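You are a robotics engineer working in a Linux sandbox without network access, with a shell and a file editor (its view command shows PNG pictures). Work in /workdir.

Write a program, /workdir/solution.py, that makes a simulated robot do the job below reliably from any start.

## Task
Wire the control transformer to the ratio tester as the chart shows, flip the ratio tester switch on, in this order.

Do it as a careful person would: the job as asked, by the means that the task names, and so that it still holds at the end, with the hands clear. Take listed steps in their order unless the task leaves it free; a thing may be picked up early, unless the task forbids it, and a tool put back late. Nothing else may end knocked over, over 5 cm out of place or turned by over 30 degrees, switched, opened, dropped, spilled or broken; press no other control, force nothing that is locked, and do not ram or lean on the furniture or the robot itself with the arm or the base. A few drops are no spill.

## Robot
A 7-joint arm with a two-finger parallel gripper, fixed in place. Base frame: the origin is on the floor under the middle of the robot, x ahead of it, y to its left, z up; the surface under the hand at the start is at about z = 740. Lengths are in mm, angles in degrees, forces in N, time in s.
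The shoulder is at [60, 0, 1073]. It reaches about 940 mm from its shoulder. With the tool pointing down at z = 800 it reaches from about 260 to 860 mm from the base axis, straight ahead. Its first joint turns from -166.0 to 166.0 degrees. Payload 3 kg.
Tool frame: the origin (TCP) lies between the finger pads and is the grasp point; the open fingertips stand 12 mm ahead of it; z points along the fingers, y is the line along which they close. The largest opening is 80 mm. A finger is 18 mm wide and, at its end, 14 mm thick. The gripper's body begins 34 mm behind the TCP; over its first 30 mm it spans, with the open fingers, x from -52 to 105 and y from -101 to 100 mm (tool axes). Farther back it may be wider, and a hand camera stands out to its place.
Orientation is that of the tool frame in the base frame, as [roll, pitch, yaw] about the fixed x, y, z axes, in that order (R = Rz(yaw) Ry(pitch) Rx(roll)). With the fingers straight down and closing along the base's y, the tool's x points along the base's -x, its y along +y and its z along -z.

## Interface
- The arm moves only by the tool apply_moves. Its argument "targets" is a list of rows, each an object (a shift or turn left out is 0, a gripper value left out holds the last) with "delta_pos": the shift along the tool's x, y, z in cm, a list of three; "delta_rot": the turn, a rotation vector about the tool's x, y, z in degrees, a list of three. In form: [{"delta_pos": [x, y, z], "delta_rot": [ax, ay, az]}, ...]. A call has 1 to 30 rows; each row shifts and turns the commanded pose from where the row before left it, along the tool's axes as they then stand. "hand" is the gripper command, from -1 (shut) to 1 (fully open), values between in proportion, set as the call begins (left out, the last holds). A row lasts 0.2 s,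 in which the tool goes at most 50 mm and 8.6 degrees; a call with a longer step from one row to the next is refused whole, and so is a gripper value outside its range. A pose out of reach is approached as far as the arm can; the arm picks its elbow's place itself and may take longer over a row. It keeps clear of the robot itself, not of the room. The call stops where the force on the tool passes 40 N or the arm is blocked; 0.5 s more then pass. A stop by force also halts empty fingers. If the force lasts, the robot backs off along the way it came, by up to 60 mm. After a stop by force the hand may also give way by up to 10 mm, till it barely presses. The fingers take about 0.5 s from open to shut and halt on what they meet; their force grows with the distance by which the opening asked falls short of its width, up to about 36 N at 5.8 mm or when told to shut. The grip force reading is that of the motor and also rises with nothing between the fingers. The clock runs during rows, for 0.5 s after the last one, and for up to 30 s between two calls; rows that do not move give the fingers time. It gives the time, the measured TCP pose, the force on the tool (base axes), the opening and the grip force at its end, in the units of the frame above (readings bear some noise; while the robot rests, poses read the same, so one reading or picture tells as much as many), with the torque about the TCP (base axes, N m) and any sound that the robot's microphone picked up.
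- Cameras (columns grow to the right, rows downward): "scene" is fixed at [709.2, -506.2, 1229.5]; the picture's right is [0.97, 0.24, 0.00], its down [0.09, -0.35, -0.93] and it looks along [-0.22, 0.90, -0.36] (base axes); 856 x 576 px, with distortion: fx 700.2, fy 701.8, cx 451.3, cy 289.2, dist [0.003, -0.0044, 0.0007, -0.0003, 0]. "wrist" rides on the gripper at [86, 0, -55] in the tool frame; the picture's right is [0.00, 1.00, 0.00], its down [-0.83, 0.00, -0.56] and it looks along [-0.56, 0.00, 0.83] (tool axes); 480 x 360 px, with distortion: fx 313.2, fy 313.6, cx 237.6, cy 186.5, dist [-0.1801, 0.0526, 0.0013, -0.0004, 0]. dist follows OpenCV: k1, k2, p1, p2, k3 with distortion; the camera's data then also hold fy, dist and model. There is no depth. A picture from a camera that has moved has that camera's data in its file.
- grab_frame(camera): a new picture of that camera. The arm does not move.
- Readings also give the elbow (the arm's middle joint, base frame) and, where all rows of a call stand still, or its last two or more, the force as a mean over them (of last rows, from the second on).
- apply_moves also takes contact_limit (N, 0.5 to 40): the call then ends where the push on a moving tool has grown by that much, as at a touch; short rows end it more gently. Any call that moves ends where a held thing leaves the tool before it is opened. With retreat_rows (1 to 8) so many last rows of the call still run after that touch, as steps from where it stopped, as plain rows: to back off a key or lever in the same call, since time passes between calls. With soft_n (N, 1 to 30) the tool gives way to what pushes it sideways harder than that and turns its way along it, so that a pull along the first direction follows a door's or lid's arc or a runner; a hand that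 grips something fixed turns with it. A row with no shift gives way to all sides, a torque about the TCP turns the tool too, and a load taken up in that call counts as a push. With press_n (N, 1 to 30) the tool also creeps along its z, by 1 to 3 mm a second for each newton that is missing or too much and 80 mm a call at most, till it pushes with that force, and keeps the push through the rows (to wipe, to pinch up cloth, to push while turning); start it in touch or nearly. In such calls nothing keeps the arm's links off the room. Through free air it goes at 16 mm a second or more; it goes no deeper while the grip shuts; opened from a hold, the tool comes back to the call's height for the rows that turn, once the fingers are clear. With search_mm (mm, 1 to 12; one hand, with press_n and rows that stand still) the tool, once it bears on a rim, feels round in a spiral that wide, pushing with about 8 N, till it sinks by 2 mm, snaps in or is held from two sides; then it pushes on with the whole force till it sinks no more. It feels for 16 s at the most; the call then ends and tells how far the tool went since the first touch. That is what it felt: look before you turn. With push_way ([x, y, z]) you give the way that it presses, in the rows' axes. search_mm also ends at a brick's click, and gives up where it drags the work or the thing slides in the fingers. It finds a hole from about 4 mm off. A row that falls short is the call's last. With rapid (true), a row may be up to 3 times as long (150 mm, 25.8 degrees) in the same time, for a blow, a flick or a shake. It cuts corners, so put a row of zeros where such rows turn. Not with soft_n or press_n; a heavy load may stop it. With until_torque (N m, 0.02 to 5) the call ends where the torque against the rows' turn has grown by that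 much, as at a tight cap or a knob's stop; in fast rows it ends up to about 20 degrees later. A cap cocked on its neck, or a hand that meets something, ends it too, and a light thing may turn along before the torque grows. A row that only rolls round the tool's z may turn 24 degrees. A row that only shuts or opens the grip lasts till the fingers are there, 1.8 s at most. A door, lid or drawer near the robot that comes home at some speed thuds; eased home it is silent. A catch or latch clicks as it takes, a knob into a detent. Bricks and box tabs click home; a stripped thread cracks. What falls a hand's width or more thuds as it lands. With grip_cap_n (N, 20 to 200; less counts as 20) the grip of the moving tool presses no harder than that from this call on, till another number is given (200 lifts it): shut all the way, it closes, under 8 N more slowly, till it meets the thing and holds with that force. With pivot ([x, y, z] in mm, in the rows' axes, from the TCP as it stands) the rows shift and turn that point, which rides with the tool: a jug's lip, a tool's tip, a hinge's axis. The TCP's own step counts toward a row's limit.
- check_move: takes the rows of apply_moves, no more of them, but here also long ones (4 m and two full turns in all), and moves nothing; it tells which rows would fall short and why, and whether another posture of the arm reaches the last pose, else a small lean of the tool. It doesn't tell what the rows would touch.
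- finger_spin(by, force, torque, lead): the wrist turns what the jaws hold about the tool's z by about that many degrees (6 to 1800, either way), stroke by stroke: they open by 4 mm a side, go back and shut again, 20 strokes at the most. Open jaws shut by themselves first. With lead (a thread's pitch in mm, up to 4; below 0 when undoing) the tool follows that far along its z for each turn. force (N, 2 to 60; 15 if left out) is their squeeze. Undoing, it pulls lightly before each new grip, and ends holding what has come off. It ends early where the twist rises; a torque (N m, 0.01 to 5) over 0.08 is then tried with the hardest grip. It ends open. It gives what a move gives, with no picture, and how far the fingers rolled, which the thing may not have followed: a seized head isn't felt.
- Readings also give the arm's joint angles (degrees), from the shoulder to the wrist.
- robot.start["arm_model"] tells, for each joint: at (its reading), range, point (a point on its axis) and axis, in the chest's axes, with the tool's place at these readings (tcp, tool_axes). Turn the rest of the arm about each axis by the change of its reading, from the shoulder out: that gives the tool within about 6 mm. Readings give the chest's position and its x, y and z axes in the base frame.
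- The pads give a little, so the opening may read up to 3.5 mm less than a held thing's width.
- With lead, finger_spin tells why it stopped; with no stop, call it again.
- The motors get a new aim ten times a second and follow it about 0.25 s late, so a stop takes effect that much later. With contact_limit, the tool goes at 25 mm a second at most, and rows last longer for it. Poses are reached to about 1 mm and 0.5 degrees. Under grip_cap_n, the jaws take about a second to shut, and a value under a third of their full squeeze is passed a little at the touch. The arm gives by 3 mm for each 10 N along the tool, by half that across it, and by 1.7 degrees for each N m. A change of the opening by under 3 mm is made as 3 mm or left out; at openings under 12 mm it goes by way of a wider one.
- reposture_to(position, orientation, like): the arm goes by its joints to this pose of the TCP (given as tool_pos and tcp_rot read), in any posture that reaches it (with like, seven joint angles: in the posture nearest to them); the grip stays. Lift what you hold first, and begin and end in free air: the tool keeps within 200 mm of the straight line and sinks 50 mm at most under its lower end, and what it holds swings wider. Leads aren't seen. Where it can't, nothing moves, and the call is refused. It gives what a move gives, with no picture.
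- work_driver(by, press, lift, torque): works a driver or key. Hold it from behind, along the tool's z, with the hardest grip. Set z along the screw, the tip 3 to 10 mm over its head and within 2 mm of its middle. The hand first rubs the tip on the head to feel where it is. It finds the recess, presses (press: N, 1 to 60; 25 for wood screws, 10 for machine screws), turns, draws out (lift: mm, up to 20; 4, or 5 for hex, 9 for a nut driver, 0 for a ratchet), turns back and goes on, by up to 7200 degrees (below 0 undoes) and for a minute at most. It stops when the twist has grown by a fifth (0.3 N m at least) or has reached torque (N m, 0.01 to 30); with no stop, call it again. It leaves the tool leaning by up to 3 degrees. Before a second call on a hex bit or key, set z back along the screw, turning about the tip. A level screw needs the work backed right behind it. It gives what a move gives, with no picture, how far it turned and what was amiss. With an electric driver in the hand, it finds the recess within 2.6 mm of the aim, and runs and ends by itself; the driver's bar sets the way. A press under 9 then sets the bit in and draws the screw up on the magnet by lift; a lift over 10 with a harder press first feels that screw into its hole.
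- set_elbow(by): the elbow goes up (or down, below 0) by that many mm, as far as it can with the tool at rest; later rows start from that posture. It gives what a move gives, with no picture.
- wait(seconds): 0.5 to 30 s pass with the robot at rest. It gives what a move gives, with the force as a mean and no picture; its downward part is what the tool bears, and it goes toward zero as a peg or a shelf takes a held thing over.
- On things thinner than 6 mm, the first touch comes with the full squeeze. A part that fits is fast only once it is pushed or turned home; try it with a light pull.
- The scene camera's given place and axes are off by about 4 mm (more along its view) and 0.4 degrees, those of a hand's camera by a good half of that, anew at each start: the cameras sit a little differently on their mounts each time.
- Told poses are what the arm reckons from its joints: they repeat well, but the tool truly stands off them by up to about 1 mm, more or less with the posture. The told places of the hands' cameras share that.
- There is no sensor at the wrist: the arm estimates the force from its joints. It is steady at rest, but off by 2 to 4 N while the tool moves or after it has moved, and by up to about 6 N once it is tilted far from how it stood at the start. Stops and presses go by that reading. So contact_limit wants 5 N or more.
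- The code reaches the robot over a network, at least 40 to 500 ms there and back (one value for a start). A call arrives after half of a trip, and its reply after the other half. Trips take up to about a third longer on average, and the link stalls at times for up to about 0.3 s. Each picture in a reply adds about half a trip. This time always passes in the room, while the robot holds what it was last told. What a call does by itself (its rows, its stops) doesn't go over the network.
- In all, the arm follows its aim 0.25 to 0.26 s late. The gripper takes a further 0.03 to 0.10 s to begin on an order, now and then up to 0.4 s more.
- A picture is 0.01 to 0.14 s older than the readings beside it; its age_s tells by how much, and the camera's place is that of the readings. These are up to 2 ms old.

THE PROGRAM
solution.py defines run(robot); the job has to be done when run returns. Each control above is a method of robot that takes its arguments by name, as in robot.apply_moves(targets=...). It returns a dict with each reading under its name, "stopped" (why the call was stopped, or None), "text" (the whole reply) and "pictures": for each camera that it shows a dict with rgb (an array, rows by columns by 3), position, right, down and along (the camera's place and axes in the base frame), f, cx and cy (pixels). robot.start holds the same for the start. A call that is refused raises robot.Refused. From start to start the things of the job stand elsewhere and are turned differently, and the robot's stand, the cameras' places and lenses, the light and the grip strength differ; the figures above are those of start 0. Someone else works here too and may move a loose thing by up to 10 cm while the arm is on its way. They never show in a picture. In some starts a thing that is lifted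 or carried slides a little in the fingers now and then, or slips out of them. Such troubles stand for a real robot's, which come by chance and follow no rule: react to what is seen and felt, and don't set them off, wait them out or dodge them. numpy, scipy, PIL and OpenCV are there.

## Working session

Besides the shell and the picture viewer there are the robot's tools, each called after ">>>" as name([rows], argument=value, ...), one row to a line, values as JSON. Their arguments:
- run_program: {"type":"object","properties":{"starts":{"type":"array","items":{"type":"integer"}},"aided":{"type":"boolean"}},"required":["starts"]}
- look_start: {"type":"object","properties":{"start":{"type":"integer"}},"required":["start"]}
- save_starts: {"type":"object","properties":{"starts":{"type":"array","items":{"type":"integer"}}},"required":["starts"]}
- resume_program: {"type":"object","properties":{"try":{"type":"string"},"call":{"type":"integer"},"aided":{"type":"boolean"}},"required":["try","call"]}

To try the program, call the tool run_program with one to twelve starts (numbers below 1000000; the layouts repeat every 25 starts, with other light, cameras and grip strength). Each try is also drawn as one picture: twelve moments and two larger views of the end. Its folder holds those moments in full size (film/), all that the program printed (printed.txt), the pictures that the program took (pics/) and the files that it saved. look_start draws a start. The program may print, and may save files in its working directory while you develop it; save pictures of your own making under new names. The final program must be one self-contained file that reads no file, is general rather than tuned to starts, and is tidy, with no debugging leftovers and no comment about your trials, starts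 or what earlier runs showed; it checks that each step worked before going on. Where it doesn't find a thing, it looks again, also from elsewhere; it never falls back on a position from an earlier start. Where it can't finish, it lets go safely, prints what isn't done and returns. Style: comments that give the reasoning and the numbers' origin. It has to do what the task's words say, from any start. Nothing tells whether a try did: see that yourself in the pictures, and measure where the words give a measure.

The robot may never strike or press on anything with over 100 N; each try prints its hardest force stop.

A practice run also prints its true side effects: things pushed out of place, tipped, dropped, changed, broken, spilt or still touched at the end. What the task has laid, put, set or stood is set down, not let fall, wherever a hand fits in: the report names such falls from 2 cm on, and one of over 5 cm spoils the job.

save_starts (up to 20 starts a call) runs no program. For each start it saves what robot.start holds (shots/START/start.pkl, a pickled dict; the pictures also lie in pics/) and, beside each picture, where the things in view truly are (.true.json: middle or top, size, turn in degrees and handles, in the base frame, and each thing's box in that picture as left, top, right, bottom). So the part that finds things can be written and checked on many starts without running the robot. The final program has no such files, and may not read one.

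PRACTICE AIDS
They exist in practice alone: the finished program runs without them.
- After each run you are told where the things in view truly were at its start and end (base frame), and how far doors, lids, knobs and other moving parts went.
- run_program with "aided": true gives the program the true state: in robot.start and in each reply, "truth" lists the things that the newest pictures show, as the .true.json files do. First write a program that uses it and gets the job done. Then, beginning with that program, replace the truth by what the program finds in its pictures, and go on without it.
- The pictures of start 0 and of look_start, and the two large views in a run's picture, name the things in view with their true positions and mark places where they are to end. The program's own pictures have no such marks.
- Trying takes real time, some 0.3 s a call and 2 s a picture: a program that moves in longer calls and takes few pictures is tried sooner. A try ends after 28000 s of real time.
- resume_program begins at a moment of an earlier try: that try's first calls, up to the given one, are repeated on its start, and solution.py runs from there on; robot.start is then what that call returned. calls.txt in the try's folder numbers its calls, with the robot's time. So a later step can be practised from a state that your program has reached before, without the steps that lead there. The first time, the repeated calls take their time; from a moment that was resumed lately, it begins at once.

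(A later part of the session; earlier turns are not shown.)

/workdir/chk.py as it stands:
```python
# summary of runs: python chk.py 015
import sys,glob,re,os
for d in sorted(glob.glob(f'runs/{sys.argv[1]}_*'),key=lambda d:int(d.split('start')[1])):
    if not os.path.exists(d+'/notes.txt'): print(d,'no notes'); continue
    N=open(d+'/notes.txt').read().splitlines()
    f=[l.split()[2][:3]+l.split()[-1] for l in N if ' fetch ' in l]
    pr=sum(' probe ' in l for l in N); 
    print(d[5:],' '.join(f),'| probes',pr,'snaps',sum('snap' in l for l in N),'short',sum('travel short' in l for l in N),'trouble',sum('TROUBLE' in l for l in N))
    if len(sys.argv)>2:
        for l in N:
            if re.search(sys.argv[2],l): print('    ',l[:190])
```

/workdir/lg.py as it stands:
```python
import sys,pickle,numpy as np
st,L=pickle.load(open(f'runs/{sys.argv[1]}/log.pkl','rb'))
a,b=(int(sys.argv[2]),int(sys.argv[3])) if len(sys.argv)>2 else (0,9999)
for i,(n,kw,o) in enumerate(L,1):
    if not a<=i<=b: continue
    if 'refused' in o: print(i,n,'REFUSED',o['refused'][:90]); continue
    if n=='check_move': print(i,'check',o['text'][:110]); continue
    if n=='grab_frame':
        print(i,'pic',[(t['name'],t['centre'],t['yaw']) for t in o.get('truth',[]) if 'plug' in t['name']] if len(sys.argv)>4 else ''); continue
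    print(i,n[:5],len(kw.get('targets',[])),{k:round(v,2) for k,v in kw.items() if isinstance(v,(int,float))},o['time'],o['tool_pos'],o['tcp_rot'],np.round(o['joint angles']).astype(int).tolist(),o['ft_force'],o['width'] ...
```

>>> run_program(starts=[75,76,78,79,80,81,83,84,85,87,123,124])

```text
start 75: the program ran to its end; ended at 802 s after 510 calls; force stops 0; side effects: none; picture: runs/021_start75/film.png
truly, at the start (base frame, mm): red test lead middle [673.0, 88.0, 742.0]; red plug middle [695.0, 225.0, 746.0], turned -19.0 degrees; red plug middle [742.0, 208.0, 746.0], turned -19.0 degrees; black test lead middle [77.0, 614.0, 742.0]; black plug middle [183.0, 702.0, 746.0], turned -61.0 degrees; black plug middle [208.0, 658.0, 746.0], turned -61.0 degrees; yellow test lead middle [780.0, 214.0, 742.0]; yellow plug middle [860.0, 325.0, 746.0], turned -81.0 degrees; yellow plug middle [868.0, 275.0, 746.0], turned -81.0 degrees; blue test lead middle [244.0, 631.0, 742.0]; blue plug middle [310.0, 755.0, 746.0], turned -44.0 degrees; blue plug middle [346.0, 720.0, 746.0], turned -44.0 degrees; ratio tester switch middle [502.0, 531.0, 862.0], turned to -25.0 degrees (shut -25.0, open 25.0)
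truly, at the end (base frame, mm): red test lead middle [367.0, 406.0, 767.0]; red plug middle [499.0, 360.0, 790.0], turned -40.0 degrees; red plug middle [383.0, 573.0, 790.0], turned -44.0 degrees; black test lead middle [400.0, 384.0, 767.0]; black plug middle [526.0, 339.0, 790.0], turned -39.0 degrees; black plug middle [411.0, 545.0, 790.0], turned -44.0 degrees; yellow test lead middle [466.0, 344.0, 772.0]; yellow plug middle [613.0, 266.0, 790.0], turned -40.0 degrees; yellow plug middle [440.0, 518.0, 790.0], turned -45.0 degrees; blue test lead middle [485.0, 349.0, 764.0]; blue plug middle [468.0, 489.0, 790.0], turned -45.0 degrees; blue plug middle [561.0, 309.0, 790.0], turned -39.0 degrees; ratio tester switch middle [516.0, 544.0, 862.0], turned to 25.0 degrees (shut -25.0, open 25.0); control transformer middle [613.0, 381.0, 802.0], turned -39.0 degrees
truly, parts that move: ratio tester switch turns from -25 (shut) to 25 (open) degrees: -25 at the start, -25 to 25 on the way, 25 at the end
Trying again: the hand was stopped (short of its aim).
Done: all four leads are connected and the tester is switched on.
[510|801s] end

start 76: the program ran to its end; ended at 608 s after 410 calls; force stops 0; side effects: none; picture: runs/021_start76/film.png
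truly, at the start (base frame, mm): red test lead middle [534.0, -48.0, 742.0]; red plug middle [567.0, 86.0, 746.0], turned -24.0 degrees; red plug middle [613.0, 66.0, 746.0], turned -24.0 degrees; black test lead middle [69.0, 530.0, 742.0]; black plug middle [72.0, 668.0, 746.0], turned -12.0 degrees; black plug middle [121.0, 658.0, 746.0], turned -12.0 degrees; yellow test lead middle [673.0, 40.0, 742.0]; yellow plug middle [732.0, 165.0, 746.0], turned -36.0 degrees; yellow plug middle [773.0, 135.0, 746.0], turned -36.0 degrees; blue test lead middle [180.0, 437.0, 742.0]; blue plug middle [217.0, 570.0, 746.0], turned -26.0 degrees; blue plug middle [262.0, 548.0, 746.0], turned -26.0 degrees; ratio tester switch middle [431.0, 460.0, 862.0], turned to -25.0 degrees (shut -25.0, open 25.0); control transformer middle [539.0, 271.0, 802.0], turned -64.0 degrees
truly, at the end (base frame, mm): red test lead middle [286.0, 347.0, 766.0]; red plug middle [427.0, 299.0, 790.0], turned -64.0 degrees; red plug middle [312.0, 504.0, 790.0], turned -45.0 degrees; black test lead middle [307.0, 322.0, 765.0]; black plug middle [441.0, 268.0, 790.0], turned -64.0 degrees; black plug middle [341.0, 475.0, 790.0], turned -45.0 degrees; yellow test lead middle [350.0, 259.0, 774.0]; yellow plug middle [492.0, 166.0, 790.0], turned -64.0 degrees; yellow plug middle [369.0, 447.0, 790.0], turned -45.0 degrees; blue test lead middle [338.0, 273.0, 767.0]; blue plug middle [462.0, 227.0, 790.0], turned -64.0 degrees; blue plug middle [397.0, 418.0, 790.0], turned -45.0 degrees; ratio tester switch middle [445.0, 474.0, 862.0], turned to 25.0 degrees (shut -25.0, open 25.0); control transformer middle [539.0, 271.0, 802.0], turned -64.0 degrees
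truly, parts that move: ratio tester switch turns from -25 (shut) to 25 (open) degrees: -25 at the start, -25 to 25 on the way, 25 at the end
Done: all four leads are connected and the tester is switched on.
[410|608s] end

start 78: the program ran to its end; ended at 703 s after 463 calls; force stops 0; side effects: none; picture: runs/021_start78/film.png
truly, at the start (base frame, mm): red test lead middle [383.0, -224.0, 742.0]; red plug middle [517.0, -190.0, 746.0], turned -86.0 degrees; red plug middle [520.0, -240.0, 746.0], turned -86.0 degrees; black test lead middle [558.0, 402.0, 744.0]; black plug middle [677.0, 467.0, 746.0], turned -74.0 degrees; black plug middle [697.0, 420.0, 746.0], turned -73.0 degrees; yellow test lead middle [502.0, -294.0, 742.0]; yellow plug middle [643.0, -310.0, 746.0], turned -118.0 degrees; yellow plug middle [619.0, -354.0, 746.0], turned -118.0 degrees; blue test lead middle [452.0, 372.0, 742.0]; blue plug middle [586.0, 404.0, 746.0], turned -87.0 degrees; blue plug middle [589.0, 354.0, 746.0], turned -85.0 degrees; ratio tester switch middle [630.0, 170.0, 862.0], turned to -25.0 degrees (shut -25.0, open 25.0)
truly, at the end (base frame, mm): red test lead middle [475.0, 160.0, 773.0]; red plug middle [574.0, 34.0, 790.0], turned -98.0 degrees; red plug middle [576.0, 285.0, 790.0], turned -89.0 degrees; black test lead middle [490.0, 125.0, 770.0]; black plug middle [576.0, 245.0, 790.0], turned -90.0 degrees; black plug middle [569.0, 1.0, 790.0], turned 82.0 degrees; yellow test lead middle [469.0, 49.0, 773.0]; yellow plug middle [554.0, -112.0, 790.0], turned -98.0 degrees; yellow plug middle [577.0, 205.0, 790.0], turned -90.0 degrees; blue test lead middle [483.0, 48.0, 775.0]; blue plug middle [576.0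, 165.0, 790.0], turned -89.0 degrees; blue plug middle [564.0, -45.0, 790.0], turned -98.0 degrees; ratio tester switch middle [650.0, 170.0, 862.0], turned to 25.0 degrees (shut -25.0, open 25.0); control transformer middle [652.0, -51.0, 802.0], turned -97.0 degrees
truly, parts that move: ratio tester switch turns from -25 (shut) to 25 (open) degrees: -25 at the start, -25 to 25 on the way, 25 at the end
Done: all four leads are connected and the tester is switched on.
[463|703s] end

start 79: the program ran to its end; ended at 696 s after 437 calls; force stops 0; side effects: none; picture: runs/021_start79/film.png
truly, at the start (base frame, mm): red test lead middle [547.0, -274.0, 742.0]; red plug middle [665.0, -241.0, 746.0], turned -62.0 degrees; red plug middle [688.0, -285.0, 746.0], turned -62.0 degrees; black test lead middle [554.0, 508.0, 742.0]; black plug middle [682.0, 557.0, 746.0], turned -79.0 degrees; black plug middle [692.0, 508.0, 746.0], turned -79.0 degrees; yellow test lead middle [342.0, -377.0, 742.0]; yellow plug middle [452.0, -294.0, 746.0], turned -63.0 degrees; yellow plug middle [474.0, -339.0, 746.0], turned -64.0 degrees; blue test lead middle [389.0, 279.0, 742.0]; blue plug middle [517.0, 329.0, 746.0], turned -79.0 degrees; blue plug middle [527.0, 280.0, 746.0], turned -79.0 degrees; ratio tester switch middle [630.0, 170.0, 862.0], turned to -25.0 degrees (shut -25.0, open 25.0); control transformer middle [611.0, -11.0, 802.0], turned -96.0 degrees
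truly, at the end (base frame, mm): red test lead middle [449.0, 153.0, 781.0]; red plug middle [530.0, 72.0, 790.0], turned -96.0 degrees; red plug middle [576.0, 285.0, 790.0], turned -90.0 degrees; black test lead middle [463.0, 157.0, 762.0]; black plug middle [528.0, 39.0, 790.0], turned -97.0 degrees; black plug middle [577.0, 245.0, 790.0], turned -90.0 degrees; yellow test lead middle [447.0, 77.0, 775.0]; yellow plug middle [514.0, -75.0, 790.0], turned -97.0 degrees; yellow plug middle [576.0, 205.0, 790.0], turned -90.0 degrees; blue test lead middle [445.0, 96.0, 761.0]; blue plug middle [523.0, -7.0, 790.0], turned -97.0 degrees; blue plug middle [577.0, 165.0, 790.0], turned -90.0 degrees; ratio tester switch middle [650.0, 170.0, 862.0], turned to 25.0 degrees (shut -25.0, open 25.0); control transformer middle [611.0, -11.0, 802.0], turned -96.0 degrees
truly, parts that move: ratio tester switch turns from -25 (shut) to 25 (open) degrees: -25 at the start, -25 to 25 on the way, 25 at the end
Done: all four leads are connected and the tester is switched on.
[437|696s] end

start 80: the program ran to its end; ended at 692 s after 418 calls; force stops 0; side effects: none; picture: runs/021_start80/film.png
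truly, at the start (base frame, mm): red test lead middle [572.0, -206.0, 742.0]; red plug middle [710.0, -193.0, 746.0], turned -95.0 degrees; red plug middle [705.0, -243.0, 746.0], turned -95.0 degrees; black test lead middle [451.0, 508.0, 742.0]; black plug middle [588.0, 526.0, 746.0], turned -93.0 degrees; black plug middle [585.0, 476.0, 746.0], turned -93.0 degrees; yellow test lead middle [448.0, -311.0, 742.0]; yellow plug middle [586.0, -320.0, 746.0], turned -104.0 degrees; yellow plug middle [574.0, -368.0, 746.0], turned -104.0 degrees; blue test lead middle [360.0, 398.0, 742.0]; blue plug middle [498.0, 390.0, 746.0], turned -103.0 degrees; blue plug middle [487.0, 342.0, 746.0], turned -103.0 degrees; ratio tester switch middle [631.0, 170.0, 862.0], turned to -25.0 degrees (shut -25.0, open 25.0)
truly, at the end (base frame, mm): red test lead middle [519.0, 141.0, 776.0]; red plug middle [576.0, 285.0, 790.0], turned -90.0 degrees; red plug middle [640.0, 41.0, 790.0], turned -95.0 degrees; black test lead middle [515.0, 117.0, 769.0]; black plug middle [637.0, 7.0, 790.0], turned -96.0 degrees; black plug middle [577.0, 245.0, 790.0], turned -90.0 degrees; yellow test lead middle [510.0, 45.0, 777.0]; yellow plug middle [627.0, -106.0, 790.0], turned -96.0 degrees; yellow plug middle [576.0, 205.0, 790.0], turned -90.0 degrees; blue test lead middle [512.0, 84.0, 773.0]; blue plug middle [634.0, -38.0, 790.0], turned -96.0 degrees; blue plug middle [576.0, 165.0, 790.0], turned -90.0 degrees; ratio tester switch middle [650.0, 170.0, 862.0], turned to 25.0 degrees (shut -25.0, open 25.0); control transformer middle [722.0, -40.0, 802.0], turned -95.0 degrees
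truly, parts that move: ratio tester switch turns from -25 (shut) to 25 (open) degrees: -25 at the start, -25 to 25 on the way, 25 at the end
Done: all four leads are connected and the tester is switched on.
[418|691s] end

start 81: the program ran to its end; ended at 717 s after 427 calls; force stops 0; side effects: none; picture: runs/021_start81/film.png
truly, at the start (base frame, mm): red test lead middle [714.0, 265.0, 742.0]; red plug middle [772.0, 373.0, 746.0], turned -17.0 degrees; red plug middle [820.0, 358.0, 746.0], turned -17.0 degrees; black test lead middle [-3.0, 721.0, 742.0]; black plug middle [111.0, 799.0, 746.0], turned -66.0 degrees; black plug middle [131.0, 753.0, 746.0], turned -66.0 degrees; yellow test lead middle [567.0, 103.0, 742.0]; yellow plug middle [672.0, 191.0, 746.0], turned -60.0 degrees; yellow plug middle [697.0, 148.0, 746.0], turned -61.0 degrees; blue test lead middle [70.0, 604.0, 742.0]; blue plug middle [201.0, 646.0, 746.0], turned -83.0 degrees; blue plug middle [207.0, 596.0, 746.0], turned -83.0 degrees; ratio tester switch middle [431.0, 602.0, 862.0], turned to -25.0 degrees (shut -25.0, open 25.0)
truly, at the end (base frame, mm): red test lead middle [314.0, 494.0, 768.0]; red plug middle [453.0, 483.0, 790.0], turned -67.0 degrees; red plug middle [311.0, 644.0, 789.0], turned -45.0 degrees; black test lead middle [317.0, 474.0, 763.0]; black plug middle [465.0, 451.0, 790.0], turned -67.0 degrees; black plug middle [340.0, 616.0, 790.0], turned -45.0 degrees; yellow test lead middle [357.0, 410.0, 775.0]; yellow plug middle [512.0, 347.0, 790.0], turned -67.0 degrees; yellow plug middle [368.0, 588.0, 790.0], turned -45.0 degrees; blue test lead middle [347.0, 425.0, 763.0]; blue plug middle [485.0, 409.0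, 790.0], turned -67.0 degrees; blue plug middle [397.0, 560.0, 790.0], turned -45.0 degrees; ratio tester switch middle [445.0, 615.0, 862.0], turned to 25.0 degrees (shut -25.0, open 25.0); control transformer middle [563.0, 450.0, 802.0], turned -67.0 degrees
truly, parts that move: ratio tester switch turns from -25 (shut) to 25 (open) degrees: -25 at the start, -25 to 25 on the way, 25 at the end
Done: all four leads are connected and the tester is switched on.
[427|716s] end

start 83: the program ran to its end; ended at 794 s after 1025 calls; force stops 0; side effects: none; picture: runs/021_start83/film.png
truly, at the start (base frame, mm): red test lead middle [546.0, 152.0, 742.0]; red plug middle [574.0, 287.0, 746.0], turned -22.0 degrees; red plug middle [621.0, 268.0, 746.0], turned -22.0 degrees; black test lead middle [220.0, 700.0, 742.0]; black plug middle [268.0, 829.0, 746.0], turned -31.0 degrees; black plug middle [311.0, 803.0, 746.0], turned -31.0 degrees; yellow test lead middle [747.0, 164.0, 742.0]; yellow plug middle [818.0, 282.0, 746.0], turned -41.0 degrees; yellow plug middle [855.0, 249.0, 746.0], turned -41.0 degrees; blue test lead middle [337.0, 615.0, 742.0]; blue plug middle [362.0, 745.0, 746.0], turned -11.0 degrees; blue plug middle [411.0, 735.0, 746.0], turned -11.0 degrees; ratio tester switch middle [502.0, 531.0, 862.0], turned to -25.0 degrees (shut -25.0, open 25.0)
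truly, at the end (base frame, mm): red test lead middle [423.0, 437.0, 767.0]; red plug middle [581.0, 443.0, 790.0], turned -46.0 degrees; red plug middle [383.0, 574.0, 790.0], turned -44.0 degrees; black test lead middle [446.0, 405.0, 769.0]; black plug middle [606.0, 420.0, 790.0], turned -46.0 degrees; black plug middle [411.0, 546.0, 790.0], turned -45.0 degrees; yellow test lead middle [501.0, 350.0, 773.0]; yellow plug middle [686.0, 339.0, 790.0], turned -46.0 degrees; yellow plug middle [439.0, 517.0, 789.0], turned -45.0 degrees; blue test lead middle [509.0, 363.0, 774.0]; blue plug middle [468.0, 489.0, 790.0], turned -44.0 degrees; blue plug middle [638.0, 386.0, 790.0], turned -45.0 degrees; ratio tester switch middle [516.0, 544.0, 862.0], turned to 25.0 degrees (shut -25.0, open 25.0); control transformer middle [697.0, 453.0, 802.0], turned -45.0 degrees
truly, parts that move: ratio tester switch turns from -25 (shut) to 25 (open) degrees: -25 at the start, -25 to 25 on the way, 25 at the end
Trying again: the hand could not be raised.
Trying again: no loose black plug was found.
Done: all four leads are connected and the tester is switched on.
[1025|794s] end

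start 84: the program ran to its end; ended at 696 s after 396 calls; force stops 0; side effects: none; picture: runs/021_start84/film.png
truly, at the start (base frame, mm): red test lead middle [686.0, 133.0, 742.0]; red plug middle [716.0, 267.0, 746.0], turned -23.0 degrees; red plug middle [762.0, 248.0, 746.0], turned -23.0 degrees; black test lead middle [164.0, 725.0, 742.0]; black plug middle [279.0, 803.0, 746.0], turned -66.0 degrees; black plug middle [299.0, 757.0, 746.0], turned -66.0 degrees; yellow test lead middle [751.0, 71.0, 742.0]; yellow plug middle [794.0, 202.0, 746.0], turned -28.0 degrees; yellow plug middle [838.0, 179.0, 746.0], turned -28.0 degrees; blue test lead middle [303.0, 541.0, 742.0]; blue plug middle [312.0, 679.0, 746.0], turned -14.0 degrees; blue plug middle [361.0, 667.0, 746.0], turned -14.0 degrees; ratio tester switch middle [538.0, 566.0, 862.0], turned to -25.0 degrees (shut -25.0, open 25.0)
truly, at the end (base frame, mm): red test lead middle [437.0, 435.0, 772.0]; red plug middle [586.0, 450.0, 790.0], turned -36.0 degrees; red plug middle [418.0, 609.0, 789.0], turned -45.0 degrees; black test lead middle [463.0, 432.0, 766.0]; black plug middle [613.0, 429.0, 790.0], turned -37.0 degrees; black plug middle [447.0, 581.0, 790.0], turned -45.0 degrees; yellow test lead middle [531.0, 387.0, 775.0]; yellow plug middle [706.0, 363.0, 790.0], turned -37.0 degrees; yellow plug middle [475.0, 553.0, 790.0], turned -45.0 degrees; blue test lead middle [512.0, 397.0, 769.0]; blue plug middle [503.0, 524.0, 790.0], turned -44.0 degrees; blue plug middle [650.0, 402.0, 790.0], turned -37.0 degrees; ratio tester switch middle [551.0, 579.0, 862.0], turned to 25.0 degrees (shut -25.0, open 25.0); control transformer middle [698.0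, 477.0, 802.0], turned -36.0 degrees
truly, parts that move: ratio tester switch turns from -25 (shut) to 25 (open) degrees: -25 at the start, -25 to 25 on the way, 25 at the end
Done: all four leads are connected and the tester is switched on.
[396|695s] end

start 85: the program ran to its end; ended at 579 s after 407 calls; force stops 0; side effects: none; picture: runs/021_start85/film.png
truly, at the start (base frame, mm): red test lead middle [523.0, 137.0, 742.0]; red plug middle [528.0, 275.0, 746.0], turned -12.0 degrees; red plug middle [577.0, 264.0, 746.0], turned -12.0 degrees; black test lead middle [18.0, 659.0, 742.0]; black plug middle [58.0, 791.0, 746.0], turned -27.0 degrees; black plug middle [103.0, 768.0, 746.0], turned -27.0 degrees; yellow test lead middle [729.0, 123.0, 742.0]; yellow plug middle [730.0, 261.0, 746.0], turned -11.0 degrees; yellow plug middle [780.0, 252.0, 746.0], turned -11.0 degrees; blue test lead middle [44.0, 551.0, 740.0]; blue plug middle [112.0, 672.0, 746.0], turned -40.0 degrees; blue plug middle [150.0, 640.0, 746.0], turned -40.0 degrees; ratio tester switch middle [396.0, 637.0, 862.0], turned to -25.0 degrees (shut -25.0, open 25.0)
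truly, at the end (base frame, mm): red test lead middle [255.0, 504.0, 775.0]; red plug middle [388.0, 453.0, 790.0], turned -36.0 degrees; red plug middle [277.0, 680.0, 790.0], turned -45.0 degrees; black test lead middle [296.0, 486.0, 769.0]; black plug middle [416.0, 434.0, 790.0], turned -36.0 degrees; black plug middle [305.0, 651.0, 790.0], turned -44.0 degrees; yellow test lead middle [353.0, 432.0, 776.0]; yellow plug middle [509.0, 368.0, 790.0], turned -36.0 degrees; yellow plug middle [333.0, 623.0, 790.0], turned -45.0 degrees; blue test lead middle [339.0, 436.0, 768.0]; blue plug middle [453.0, 408.0, 790.0], turned -36.0 degrees; blue plug middle [361.0, 594.0, 790.0], turned -45.0 degrees; ratio tester switch middle [410.0, 650.0, 862.0], turned to 25.0 degrees (shut -25.0, open 25.0); control transformer middle [500.0, 483.0, 802.0], turned -36.0 degrees
truly, parts that move: ratio tester switch turns from -25 (shut) to 25 (open) degrees: -25 at the start, -25 to 25 on the way, 25 at the end
Done: all four leads are connected and the tester is switched on.
[407|579s] end

start 87: the program ran to its end; ended at 607 s after 420 calls; force stops 0; side effects: none; picture: runs/021_start87/film.png
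truly, at the start (base frame, mm): red test lead middle [477.0, 90.0, 742.0]; red plug middle [548.0, 208.0, 746.0], turned -41.0 degrees; red plug middle [586.0, 175.0, 746.0], turned -41.0 degrees; black test lead middle [-84.0, 694.0, 742.0]; black plug middle [46.0, 740.0, 746.0], turned -81.0 degrees; black plug middle [54.0, 691.0, 746.0], turned -81.0 degrees; yellow test lead middle [683.0, 117.0, 742.0]; yellow plug middle [696.0, 254.0, 746.0], turned -16.0 degrees; yellow plug middle [744.0, 241.0, 746.0], turned -16.0 degrees; blue test lead middle [138.0, 732.0, 742.0]; blue plug middle [236.0, 831.0, 746.0], turned -80.0 degrees; blue plug middle [245.0, 781.0, 746.0], turned -80.0 degrees; ratio tester switch middle [396.0, 566.0, 862.0], turned to -25.0 degrees (shut -25.0, open 25.0)
truly, at the end (base frame, mm): red test lead middle [279.0, 456.0, 766.0]; red plug middle [431.0, 441.0, 790.0], turned -54.0 degrees; red plug middle [277.0, 609.0, 790.0], turned -45.0 degrees; black test lead middle [301.0, 432.0, 765.0]; black plug middle [451.0, 413.0, 790.0], turned -54.0 degrees; black plug middle [305.0, 581.0, 790.0], turned -45.0 degrees; yellow test lead middle [354.0, 374.0, 775.0]; yellow plug middle [334.0, 553.0, 790.0], turned -45.0 degrees; blue test lead middle [348.0, 395.0, 768.0]; blue plug middle [479.0, 377.0, 790.0], turned -54.0 degrees; blue plug middle [362.0, 524.0, 790.0], turned -44.0 degrees; ratio tester switch middle [410.0, 579.0, 862.0], turned to 25.0 degrees (shut -25.0, open 25.0); control transformer middle [546.0, 434.0, 802.0], turned -53.0 degrees
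truly, parts that move: ratio tester switch turns from -25 (shut) to 25 (open) degrees: -25 at the start, -25 to 25 on the way, 25 at the end
Done: all four leads are connected and the tester is switched on.
[420|607s] end

start 123: the program ran to its end; ended at 1149 s after 628 calls; force stops 0; side effects: none; picture: runs/021_start123/film.png
truly, at the start (base frame, mm): red test lead middle [482.0, 147.0, 742.0]; red plug middle [589.0, 234.0, 746.0], turned -61.0 degrees; red plug middle [613.0, 190.0, 746.0], turned -61.0 degrees; black test lead middle [165.0, 655.0, 744.0]; black plug middle [220.0, 786.0, 746.0], turned -33.0 degrees; black plug middle [257.0, 753.0, 746.0], turned -34.0 degrees; yellow test lead middle [778.0, 77.0, 742.0]; yellow plug middle [847.0, 197.0, 746.0], turned -40.0 degrees; yellow plug middle [885.0, 164.0, 746.0], turned -40.0 degrees; blue test lead middle [182.0, 616.0, 744.0]; blue plug middle [306.0, 676.0, 746.0], turned -74.0 degrees; blue plug middle [319.0, 627.0, 746.0], turned -67.0 degrees; ratio tester switch middle [467.0, 495.0, 862.0], turned to -25.0 degrees (shut -25.0, open 25.0)
truly, at the end (base frame, mm): red test lead middle [372.0, 392.0, 758.0]; red plug middle [521.0, 383.0, 790.0], turned -44.0 degrees; red plug middle [348.0, 538.0, 790.0], turned -45.0 degrees; black test lead middle [392.0, 370.0, 775.0]; black plug middle [547.0, 360.0, 790.0], turned -44.0 degrees; black plug middle [375.0, 510.0, 790.0], turned -45.0 degrees; yellow test lead middle [454.0, 313.0, 775.0]; yellow plug middle [404.0, 482.0, 790.0], turned -45.0 degrees; blue test lead middle [424.0, 342.0, 763.0]; blue plug middle [432.0, 454.0, 790.0], turned -45.0 degrees; blue plug middle [580.0,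 328.0, 790.0], turned -43.0 degrees; ratio tester switch middle [480.0, 509.0, 862.0], turned to 25.0 degrees (shut -25.0, open 25.0); control transformer middle [636.0, 396.0, 802.0], turned -44.0 degrees
truly, parts that move: ratio tester switch turns from -25 (shut) to 25 (open) degrees: -25 at the start, -25 to 25 on the way, 25 at the end
Trying again: the fingers did not get hold of the blue lead (18.2).
Trying again: a move was refused: row 1 steps farther than a row can; nothing moved.
Done: all four leads are connected and the tester is switched on.
[628|1149s] end

start 124: the program ran to its end; ended at 631 s after 438 calls; force stops 0; side effects: none; picture: runs/021_start124/film.png
truly, at the start (base frame, mm): red test lead middle [599.0, 198.0, 742.0]; red plug middle [730.0, 239.0, 746.0], turned -83.0 degrees; red plug middle [736.0, 189.0, 746.0], turned -83.0 degrees; black test lead middle [184.0, 549.0, 742.0]; black plug middle [272.0, 655.0, 746.0], turned -50.0 degrees; black plug middle [304.0, 617.0, 746.0], turned -50.0 degrees; yellow test lead middle [779.0, 121.0, 742.0]; yellow plug middle [906.0, 174.0, 746.0], turned -78.0 degrees; yellow plug middle [917.0, 126.0, 746.0], turned -78.0 degrees; blue test lead middle [315.0, 729.0, 742.0]; blue plug middle [429.0, 802.0, 746.0], turned -65.0 degrees; blue plug middle [450.0, 757.0, 746.0], turned -65.0 degrees; ratio tester switch middle [573.0, 531.0, 862.0], turned to -25.0 degrees (shut -25.0, open 25.0)
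truly, at the end (base frame, mm): red test lead middle [414.0, 443.0, 775.0]; red plug middle [453.0, 573.0, 790.0], turned -45.0 degrees; red plug middle [545.0, 391.0, 790.0], turned -58.0 degrees; black test lead middle [432.0, 401.0, 766.0]; black plug middle [562.0, 361.0, 790.0], turned -58.0 degrees; black plug middle [482.0, 545.0, 790.0], turned -45.0 degrees; yellow test lead middle [482.0, 329.0, 768.0]; yellow plug middle [509.0, 517.0, 790.0], turned 135.0 degrees; blue test lead middle [473.0, 348.0, 766.0]; blue plug middle [539.0, 489.0, 790.0], turned -45.0 degrees; ratio tester switch middle [587.0, 544.0, 862.0], turned to 25.0 degrees (shut -25.0, open 25.0); control transformer middle [659.0, 375.0, 802.0], turned -58.0 degrees
truly, parts that move: ratio tester switch turns from -25 (shut) to 25 (open) degrees: -25 at the start, -25 to 25 on the way, 25 at the end
Done: all four leads are connected and the tester is switched on.
[438|631s] end
```

```bash
cd /workdir && cp -r src src_021 && python chk.py 021 'TROUBLE|travel short|caught|unconf' | cut -c1-250; ls runs/021_start83
```

```text
021_start75 blu0 blu1 blu0 bla0 bla0 red0 red1 red0 yel0 yel0 yel0 | probes 8 snaps 8 short 1 trouble 1
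     [288|420s] travel short P([ 188.9  644.3 1030. ] h73 t30 r0) [55.7, 12.5, 22.7, 121.1, -20.8, 18.8, -158.4]
     [376|562s] TROUBLE the hand was stopped (short of its aim) move<grasp<take<fetch [855 324 775] [  28   77  -12   46    6   32 -165] [1.7, 2.8, -1.9]
021_start76 blu0 blu0 bla0 bla0 red0 red0 yel0 yel0 | probes 8 snaps 8 short 0 trouble 0
021_start78 bla0 bla1 bla0 blu0 blu1 blu0 red0 red0 yel0 yel0 | probes 8 snaps 8 short 0 trouble 0
021_start79 blu0 blu0 bla0 bla0 yel1 yel0 yel0 red0 red0 | probes 8 snaps 8 short 0 trouble 0
021_start80 blu0 blu0 red0 bla0 bla0 red1 red0 yel0 yel0 | probes 8 snaps 8 short 0 trouble 0
021_start81 blu0 blu0 bla0 bla0 red0 red1 red0 yel0 yel0 | probes 8 snaps 8 short 0 trouble 0
021_start83 red0 red0 blu2 blu0 blu1 blu1 blu0 bla2 bla0 bla0 yel0 yel0 | probes 9 snaps 8 short 1 trouble 2
     [142|190s] TROUBLE the hand could not be raised straighten<unwind<look<look_for [250 382 890] [163  23 -87 155  53  18 -10] [0.5, -0.6, 0.1]
     [825|485s] TROUBLE no loose black plug was found lost_end<fetch<connect<work [ 41 545 890] [128  18 -26 136  75   1 119] [1.2, -0.4, -2.6]
     [828|497s] travel short P([605.2 363.  970. ] h225 t0 r0) [143.6, 21.6, -42.0, 135.5, 81.9, 5.7, 117.7]
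021_start84 blu0 blu0 bla0 bla0 red0 red0 yel0 yel0 | probes 8 snaps 8 short 0 trouble 0
021_start85 blu0 blu0 bla0 bla0 red0 red0 yel0 yel0 | probes 8 snaps 8 short 0 trouble 0
021_start87 blu0 blu1 blu0 bla0 bla0 red0 red0 yel0 yel0 | probes 8 snaps 8 short 0 trouble 0
021_start123 red0 red0 blu0 blu2 blu2 blu0 bla1 bla1 bla0 bla1 bla1 bla1 bla1 bla0 yel0 yel0 | probes 8 snaps 8 short 0 trouble 3
     [176|272s] TROUBLE the fingers did not get hold of the blue lead (18.2) grasp<pull_out<fetch<connect [309 488 758] [ 77  34  -7 127  58   4 -58] [0.5, 0.4, 2.2]
     [282|477s] TROUBLE the hand was stopped (short of its aim) move<carry<deposit<lay_down [258 347 818] [-115  -12  162  157  -61   -9 -135] [1.4, 0.1, 2.1]
     [283|477s] TROUBLE a move was refused: row 1 steps farther than a row can; nothing moved send<try_move<deposit<lay_down [258 347 818] [-115  -12  162  157  -61   -9 -135] [1.4, 0.1, 2.1]
021_start124 blu2 blu2 blu0 blu0 bla0 bla0 red0 red1 red0 yel0 yel0 | probes 8 snaps 8 short 0 trouble 0
calls.txt
film
film.png
log.pkl
notes.txt
pics
printed.txt
solution.py
```

```bash
cd /workdir && python lg.py 021_start75 371 378 | cut -c1-170; echo; python lg.py 021_start83 134 144 | cut -c1-170; echo; grep -v 'push\|probe' runs/021_start83/notes.txt | sed -n '/^\[2[4-9][0-9]|/,/^\[83/p' | cut -c1-150 | head; python lg.py 021_start83 265 332 | cut -c1-200 | grep -v pic | awk '/check/{c++; if(c>2) next} !/check/{c=0} {print}' | tail -26;  echo; python lg.py 021_start123 276 286 | cut -c1-170;  grep -v 'push\|probe\|nose\|roll\|sockets' runs/021_start123/notes.txt | head -42| cut -c1-150
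```

```text
371 pic 
372 check every row is in reach
373 check every row is in reach
374 apply 2 {'hand': np.float64(-0.3)} 559.2 [853.6, 323.6, 890.4] [179.9, -24.9, 8.9] [31, 62, -14, 58, 8, 37, -167] [2.1, -0.1, -0.2] 28.1  
375 apply 4 {} 560.7 [855.1, 324.5, 774.9] [-179.9, -25.4, 8.8] [29, 77, -12, 47, 7, 32, -165] [2.0, 2.7, -1.7] 28.1  
376 apply 1 {} 561.6 [855.3, 324.6, 775.1] [-179.8, -25.5, 8.8] [29, 77, -12, 47, 7, 32, -165] [1.7, 2.8, -1.9] 28.1  
377 apply 1 {'hand': -0.05} 562.7 [855.0, 324.5, 774.7] [-179.7, -25.4, 8.7] [29, 77, -12, 47, 7, 32, -165] [2.5, 2.5, -1.4] 38.0  
378 apply 2 {'contact_limit': 10} 565.9 [854.3, 324.1, 826.2] [180.0, -25.0, 8.9] [31, 69, -14, 54, 9, 34, -167] [2.8, 1.6, -1.3] 38.0  

134 apply 2 {'contact_limit': 10} 172.7 [206.1, 436.2, 829.8] [179.8, 14.7, -140.8] [130, 23, -46, 149, 46, 7, 3] [-0.3, -1.7, -1.2] 24.3  
135 apply 1 {'hand': 1.0} 173.8 [206.1, 436.3, 829.8] [179.8, 14.7, -140.8] [130, 23, -46, 149, 47, 7, 2] [-0.3, -1.6, -1.1] 80.2  
136 apply 2 {'contact_limit': 10} 177.7 [162.3, 490.4, 830.0] [179.9, 14.7, -140.8] [132, 27, -45, 142, 36, 12, 18] [0.9, -1.3, -1.6] 80.2  
137 apply 4 {'contact_limit': 10} 183.9 [250.9, 382.3, 829.8] [179.8, 14.7, -140.8] [112, 15, -37, 156, 38, 0, 0] [0.4, 0.1, 0.7] 80.2  
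138 apply 2 {'contact_limit': 14.0} 186.8 [250.4, 382.3, 890.0] [179.5, 14.8, -140.7] [164, 22, -88, 156, 52, 17, -10] [1.4, -1.1, -0.4] 80.2  
139 apply 1 {} 187.6 [250.0, 382.7, 890.0] [179.6, 14.7, -140.8] [164, 24, -87, 155, 54, 18, -11] [0.3, -0.4, 0.1] 80.2  
140 apply 3 {} 188.4 [250.0, 382.7, 890.0] [179.7, 14.8, -140.7] [164, 24, -87, 155, 54, 18, -11] [0.6, -0.6, 0.1] 80.2  
141 apply 3 {} 189.2 [250.0, 382.7, 890.0] [179.6, 14.8, -140.8] [164, 24, -87, 155, 54, 18, -11] [0.6, -0.6, 0.1] 80.2  
142 apply 5 {} 190.0 [250.0, 382.8, 890.0] [179.7, 14.8, -140.7] [164, 24, -87, 155, 54, 18, -11] [0.5, -0.6, 0.1] 80.2  
143 apply 1 {'hand': 1.0} 190.8 [250.0, 382.8, 890.0] [179.7, 14.8, -140.7] [164, 24, -87, 155, 54, 18, -11] [0.6, -0.6, 0.0] 80.2  
144 apply 1 {'contact_limit': 14.0} 191.5 [250.0, 382.7, 890.0] [179.7, 14.8, -140.7] [164, 24, -87, 155, 54, 18, -11] [0.6, -0.6, 0.1] 80.2  

[241|319s] down [-0.4  0.4 -0.3] [-0.2, 0.1, 0.4]
[242|320s] pinched P([267.  526.8 757. ] h313 t0 r0) 12.20
[244|320s] lay down [264.3 415.3  73.8]
[262|366s] fetch blue [272.2 442.8 143. ] 0.98 0
[266|371s] down [0.1 0.4 0.1] [1.5, -1.2, 0.5]
[269|372s] nose [ 0.6 -0.4] 0.89 12.50
[272|389s] nose [-1.   0.4] 0.90 12.50
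[272|389s] sockets 0 V 845.00 {'N': (array([-2. , -0.3]), 0.76), '12 V': (array([-1.9, -0.6]), 0.77), '24 V': (array([-1.8, -0.8]), 0.75), '0 V': (arr
[272|389s] roll 0 5.00
[371|418s] ranks {'black': (0, 0, 0, 1, 179), 'yellow': (0, 0, 0, 1, 528)}
273 apply 3 {'contact_limit': 14.0} 392.1 [618.2, 366.4, 844.4] [180.0, -24.8, 44.6] [85, 53, -55, 109, 88, 37, 113] [-0.9, -1.6, -0.7] 12.5  
274 apply 1 {} 392.8 [618.1, 367.1, 814.3] [180.0, -24.9, 44.6] [83, 56, -52, 108, 91, 35, 111] [-0.5, -0.9, -1.2] 12.5  
275 apply 2 {} 393.8 [617.9, 366.5, 799.3] [180.0, -24.8, 44.6] [82, 58, -51, 107, 93, 35, 109] [0.8, -0.7, 1.1] 12.5  
276 apply 1 {} 394.6 [621.3, 370.1, 799.1] [-179.9, -24.8, 44.5] [82, 58, -51, 106, 93, 35, 110] [-0.5, -0.1, -0.4] 12.5  
277 apply 7 {'contact_limit': 12} 396.4 [623.2, 371.5, 799.6] [-179.9, -24.8, 44.6] [82, 58, -51, 106, 92, 35, 111] [-0.8, -1.2, -0.9] 12.5 stopped in row 6: the force on the tool changed by as much a
278 apply 1 {} 397.2 [621.2, 370.3, 801.3] [179.9, -25.4, 44.7] [82, 58, -51, 106, 93, 35, 110] [1.0, -0.1, -1.2] 12.5  
279 apply 6 {'contact_limit': 12} 399.3 [625.5, 374.7, 801.9] [179.9, -25.4, 44.6] [82, 58, -51, 105, 92, 35, 111] [0.6, -0.2, -0.6] 12.5 stopped in row 6: the force on the tool changed by as much as 
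280 apply 5 {} 400.8 [626.0, 374.6, 801.9] [-179.8, -24.5, 44.9] [81, 58, -51, 104, 91, 36, 112] [-27.1, -18.7, 6.6] 12.5  
281 apply 1 {} 401.6 [626.0, 374.6, 801.8] [-179.8, -24.7, 44.9] [81, 58, -51, 105, 91, 36, 111] [-0.2, -0.4, 2.2] 12.5  
282 apply 1 {'hand': -0.53} 402.6 [626.1, 374.8, 800.8] [179.9, -24.2, 45.0] [81, 58, -51, 104, 90, 36, 112] [1.2, -0.7, -0.3] 18.6  
283 apply 1 {} 403.4 [626.6, 374.4, 801.3] [-179.8, -24.7, 44.4] [81, 58, -51, 105, 91, 35, 112] [0.9, -0.5, 0.2] 18.6  
284 apply 1 {'hand': -1.0} 404.4 [626.8, 374.2, 801.5] [-179.8, -24.6, 44.3] [81, 58, -51, 105, 91, 35, 112] [1.6, -1.3, 0.8] 12.2  
285 apply 5 {} 405.9 [628.0, 374.9, 801.7] [-179.7, -24.0, 44.5] [81, 58, -51, 104, 90, 36, 113] [-20.0, -17.6, 5.6] 11.8  
286 apply 6 {} 407.7 [628.5, 375.0, 801.6] [-179.8, -24.0, 44.7] [80, 58, -50, 104, 89, 36, 113] [-25.4, -20.4, 5.2] 12.2  
287 apply 1 {} 408.5 [628.6, 375.2, 801.7] [-179.8, -23.9, 44.7] [80, 58, -50, 104, 89, 36, 113] [-1.0, -0.5, 0.4] 11.8  
288 apply 1 {'hand': -0.53} 409.5 [628.6, 375.3, 801.6] [-179.8, -23.9, 44.7] [80, 58, -50, 104, 89, 36, 113] [-0.8, 0.4, 0.5] 19.0  
289 apply 1 {} 410.2 [627.7, 376.3, 801.6] [-179.7, -25.1, 44.7] [81, 58, -51, 104, 92, 36, 111] [-1.7, 0.1, -0.8] 19.0  
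290 apply 1 {'hand': -1.0} 411.2 [627.9, 376.0, 801.6] [-179.7, -25.1, 44.6] [81, 58, -51, 104, 92, 36, 111] [-0.4, -1.3, -1.2] 16.0  
291 apply 4 {} 412.6 [631.7, 379.3, 801.4] [-179.9, -25.0, 44.6] [81, 59, -51, 103, 91, 36, 112] [-4.6, -5.4, 0.1] 16.0  
292 apply 3 {} 413.8 [632.9, 380.7, 801.1] [179.9, -24.9, 44.7] [81, 59, -51, 103, 91, 36, 113] [-7.2, -7.2, 0.1] 15.6  
293 apply 3 {} 414.9 [634.2, 382.0, 801.2] [179.9, -24.8, 44.8] [81, 60, -51, 102, 90, 36, 113] [-7.2, -7.1, -0.8] 15.6  snap
294 apply 1 {} 415.7 [634.2, 382.0, 801.2] [179.9, -24.8, 44.7] [80, 59, -51, 102, 90, 36, 113] [1.0, -0.6, -1.3] 15.6  
295 apply 1 {'hand': -0.53} 416.7 [634.2, 382.0, 801.1] [179.9, -24.8, 44.7] [80, 59, -51, 102, 90, 36, 113] [0.7, -0.9, -1.4] 18.6  
296 apply 5 {} 418.3 [631.9, 379.7, 889.6] [180.0, -24.8, 44.7] [88, 54, -62, 107, 83, 42, 119] [-0.2, -0.2, 0.0] 18.6  
297 check would fall short: row 2, 3, 4 (row 2: joint 7 at its end (1 is at the shoulder); short by 132.0 mm and 18.0 de
298 check would fall short: row 2, 3, 4 (row 2: joint 7 at its end (1 is at the shoulder); short by 130.0 mm and 17.0 de

276 apply 4 {'contact_limit': 8} 461.2 [260.3, 399.5, 758.9] [180.0, -15.1, -177.0] [-58, -47, 124, 133, 73, 55, 7] [1.3, -0.8, 1.0] 41.6  
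277 apply 1 {'hand': -1.0} 463.0 [260.3, 399.5, 759.0] [180.0, -15.1, -177.0] [-58, -47, 124, 133, 73, 55, 7] [1.2, -0.7, 0.9] 12.2  
278 check every row is in reach
279 check every row is in reach
280 apply 30 {'contact_limit': 14.0} 473.0 [258.6, 359.9, 819.8] [-179.9, -14.8, 15.2] [-62, -16, 131, 159, 5, 2, -129] [1.7, -2.3, 0.5] 12.2  
281 apply 8 {'contact_limit': 14.0} 475.8 [258.3, 348.4, 819.2] [180.0, -15.3, 63.6] [-117, -12, 164, 157, -60, -8, -135] [1.3, 0.1, 1.3] 12.2  
282 apply 1 {'contact_limit': 14.0} 476.8 [258.3, 347.5, 818.3] [179.6, -15.5, 65.8] [-116, -13, 163, 157, -61, -9, -136] [1.4, 0.1, 2.1] 12.2  
283 apply_moves REFUSED row 1 steps farther than a row can; nothing moved
284 apply 1 {'hand': -0.4} 478.4 [258.3, 347.5, 818.2] [179.6, -15.4, 65.7] [-116, -13, 163, 157, -61, -9, -136] [1.4, 0.1, 2.1] 24.1  
285 apply 1 {'contact_limit': 10} 479.5 [258.2, 347.4, 820.8] [179.6, -15.5, 65.7] [-118, -12, 165, 157, -61, -8, -136] [1.6, 0.3, 1.0] 24.1  
286 apply 1 {'hand': 1.0} 481.0 [258.3, 347.5, 820.8] [179.6, -15.5, 65.7] [-118, -12, 165, 157, -61, -8, -136] [1.7, 0.2, 1.0] 79.9  
[9|12s] instruments [398.5 504.3  45.1] [583.3 340.   46.6]
[29|33s] ranks {'red': (0, 0, 0, 1, 58), 'black': (0, 0, 0, 1, 445), 'yellow': (0, 0, 0, 1, 612), 'blue': (0, 0, 0, 1, 306)}
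[37|42s] fetch red [588.2 234.8  29. ] 0.97 0
[41|49s] down [-0.5  0.   0.2] [-0.1, -1.0, 1.1]
[76|96s] ranks {'red': (0, 0, 0, 0, 401), 'black': (0, 0, 0, 1, 444), 'yellow': (0, 0, 0, 1, 612), 'blue': (0, 0, 0, 1, 305)}
[81|106s] fetch red [613.2 191.5  13. ] 0.97 0
[85|114s] down [ 1.   0.1 -0.2] [-0.9, -1.6, -0.6]
[118|171s] ranks {'black': (0, 0, 0, 1, 488), 'yellow': (0, 0, 0, 1, 612), 'blue': (0, 0, 0, 1, 305)}
[127|182s] fetch blue [306.  676.2  17. ] 0.98 0
[131|188s] down [ 0.3 -0.5  0. ] [1.0, -2.8, 0.4]
[156|244s] straightened 600 -45 [56.6, 13.7, 2.5, 112.9, -0.8, 53.6, -134.5]
[166|251s] ranks {'black': (0, 0, 0, 1, 484), 'yellow': (0, 0, 0, 1, 612), 'blue': (0, 0, 0, 0, -23)}
[169|259s] fetch blue [326.2 601.   87. ] 0.96 2
[173|259s] pull P([308.8 487.  754.2] h612 t-15 r0) P([243.9 287.3 754.2] h612 t-15 r0) [279.7 397.6  72.2]
[176|272s] down [0.2 1.1 4.2] [0.5, 0.4, 2.2]
[176|272s] TROUBLE the fingers did not get hold of the blue lead (18.2) grasp<pull_out<fetch<connect [309 488 758] [ 77  34  -7 127  58   4 -58] [0.5,
[200|311s] ranks {'black': (0, 0, 0, 1, 485), 'yellow': (0, 0, 0, 1, 612), 'blue': (0, 0, 0, 0, -23)}
[203|317s] fetch blue [326.  600.5  85. ] 0.98 2
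[207|317s] pull P([302.5 469.4 754.2] h430 t15 r0) P([206.1 354.5 754.2] h418 t15 r0) [287.5 460.6  59.4]
[210|325s] down [0.6 1.  1.1] [0.4, 0.2, 5.7]
[211|327s] pinched cable 2.30
[231|382s] straightened 600 -45 [62.3, 13.8, 1.5, 112.8, -0.8, 53.4, -134.3]
[232|382s] fetch blue [283.  465.8  74. ] 0.97 0
[236|389s] down [-0.3  0.5  0.1] [2.2, -0.9, 1.2]
[267|441s] ranks {'black': (0, 0, 0, 1, 309), 'yellow': (0, 0, 0, 1, 612)}
[271|447s] fetch black [260.2 398.8 138. ] 0.81 1
[276|461s] down [ 0.1  0.8 -0. ] [1.3, -0.8, 1.0]
[277|463s] pinched P([260.2 398.8 758.9] h183 t15 r0) 12.20
[279|463s] lay down [257.4 348.3  70.5]
[282|477s] TROUBLE the hand was stopped (short of its aim) move<carry<deposit<lay_down [258 347 818] [-115  -12  162  157  -61   -9 -135] [1.4, 0.1, 2
[283|477s] REFUSED apply_moves row 1 steps farther than a row can; nothing moved
[283|477s] TROUBLE a move was refused: row 1 steps farther than a row can; nothing moved send<try_move<deposit<lay_down [258 347 818] [-115  -12  162 
[295|511s] straightened 600 -45 [29.9, 13.7, 1.9, 113.0, -0.7, 53.4, -134.5]
[311|527s] ranks {'black': (0, 0, 0, 1, 27), 'yellow': (0, 0, 0, 1, 611)}
[323|536s] fetch black [293.5 471.2 108. ] 0.93 1
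[327|544s] down [-0.7 -0.1 -0.3] [1.2, -0.5, 0.9]
[328|545s] pinched P([293.5 471.2 758.9] h93 t15 r0) 12.20
[330|545s] lay down [228.8 489.7  81. ]
[345|587s] straightened 600 -45 [68.7, 13.8, 3.0, 112.9, -0.9, 53.4, -134.5]
[356|604s] straightened 600 -45 [63.7, 13.7, 3.3, 113.0, -1.1, 53.3, -134.1]
[357|604s] fetch black [234.8 473.2 110. ] 0.94 0
[361|613s] down [-0.5  0.8  0.8] [1.2, -1.1, 2.3]
```

```bash
cd /workdir && cat > solution.py <<'E'
def run(robot):
    r = robot.start
    print(r["joint angles"], r["elbow"], r["tool_pos"])
    for by in (400, 400):
        try:
            r = robot.set_elbow(by=by)
        except robot.Refused as x:
            print("refused", x); break
        print(r["time"], r["joint angles"], r["elbow"], r["tool_pos"], r["tcp_rot"], r["stopped"], r["text"].split("elbow:")[1][:260])
E
grep -n "" runs/021_start83/calls.txt | sed -n '136,140p' | cut -c1-120
```

```text
136:136 177.7 s apply_moves
137:137 183.9 s apply_moves
138:138 186.8 s apply_moves
139:139 187.6 s apply_moves
140:140 188.4 s apply_moves
```

>>> resume_program(try="021_start83", call=138)

```text
start 83: the program ran to its end; ended at 189 s after 2 calls; force stops 0; side effects: none; picture: runs/022_start83/film.png
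truly, at the start (base frame, mm): red test lead middle [546.0, 152.0, 742.0]; red plug middle [574.0, 287.0, 746.0], turned -22.0 degrees; red plug middle [621.0, 268.0, 746.0], turned -22.0 degrees; black test lead middle [220.0, 700.0, 742.0]; black plug middle [268.0, 829.0, 746.0], turned -31.0 degrees; black plug middle [311.0, 803.0, 746.0], turned -31.0 degrees; yellow test lead middle [747.0, 164.0, 742.0]; yellow plug middle [818.0, 282.0, 746.0], turned -41.0 degrees; yellow plug middle [855.0, 249.0, 746.0], turned -41.0 degrees; blue test lead middle [337.0, 615.0, 742.0]; blue plug middle [362.0, 745.0, 746.0], turned -11.0 degrees; blue plug middle [411.0, 735.0, 746.0], turned -11.0 degrees; ratio tester switch middle [502.0, 531.0, 862.0], turned to -25.0 degrees (shut -25.0, open 25.0)
truly, at the end (base frame, mm): red test lead middle [422.0, 437.0, 768.0]; red plug middle [581.0, 443.0, 790.0], turned -45.0 degrees; red plug middle [382.0, 574.0, 790.0], turned -45.0 degrees; black test lead middle [220.0, 700.0, 742.0]; black plug middle [268.0, 829.0, 746.0], turned -31.0 degrees; black plug middle [311.0, 803.0, 746.0], turned -31.0 degrees; yellow test lead middle [747.0, 164.0, 742.0]; yellow plug middle [818.0, 282.0, 746.0], turned -41.0 degrees; yellow plug middle [855.0, 249.0, 746.0], turned -41.0 degrees; blue test lead middle [238.0, 510.0, 742.0]; blue plug middle [299.0, 620.0, 746.0], turned -30.0 degrees; blue plug middle [342.0, 613.0, 746.0], turned -32.0 degrees; ratio tester switch middle [502.0, 531.0, 862.0], turned to -25.0 degrees (shut -25.0, open 25.0)
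truly, parts that move: ratio tester switch turns from -25 (shut) to 25 (open) degrees: -25 at the start, -25 to -25 on the way, -25 at the end
[164.0, 22.5, -87.8, 155.8, 51.7, 17.3, -9.5] [-36.0, 113.1, 1364.0] [250.2, 382.4, 889.9]
187.7 [163.9, 22.6, -87.7, 155.8, 51.5, 17.3, -9.3] [-36.0, 113.9, 1363.9] [250.5, 382.4, 889.8] [179.7, 14.8, -140.8] None  [-36.0, 113.9, 1363.9]
out of reach, approached as far as the arm can: row 1
chest position: [0.1, -0.1, 1073.0]
chest axes: [[1.0, 0.0, 0.0], [0.0, 1.0, 0.0], [0.0, 0.0, 1.0]]
188.6 [163.9, 22.5, -87.7, 155.8, 51.5, 17.3, -9.3] [-36.0, 113.9, 1363.9] [250.4, 382.3, 889.8] [179.6, 14.8, -140.8] None  [-36.0, 113.9, 1363.9]
out of reach, approached as far as the arm can: row 1
chest position: [0.1, -0.1, 1073.0]
chest axes: [[1.0, 0.0, 0.0], [0.0, 1.0, 0.0], [0.0, 0.0, 1.0]]
```

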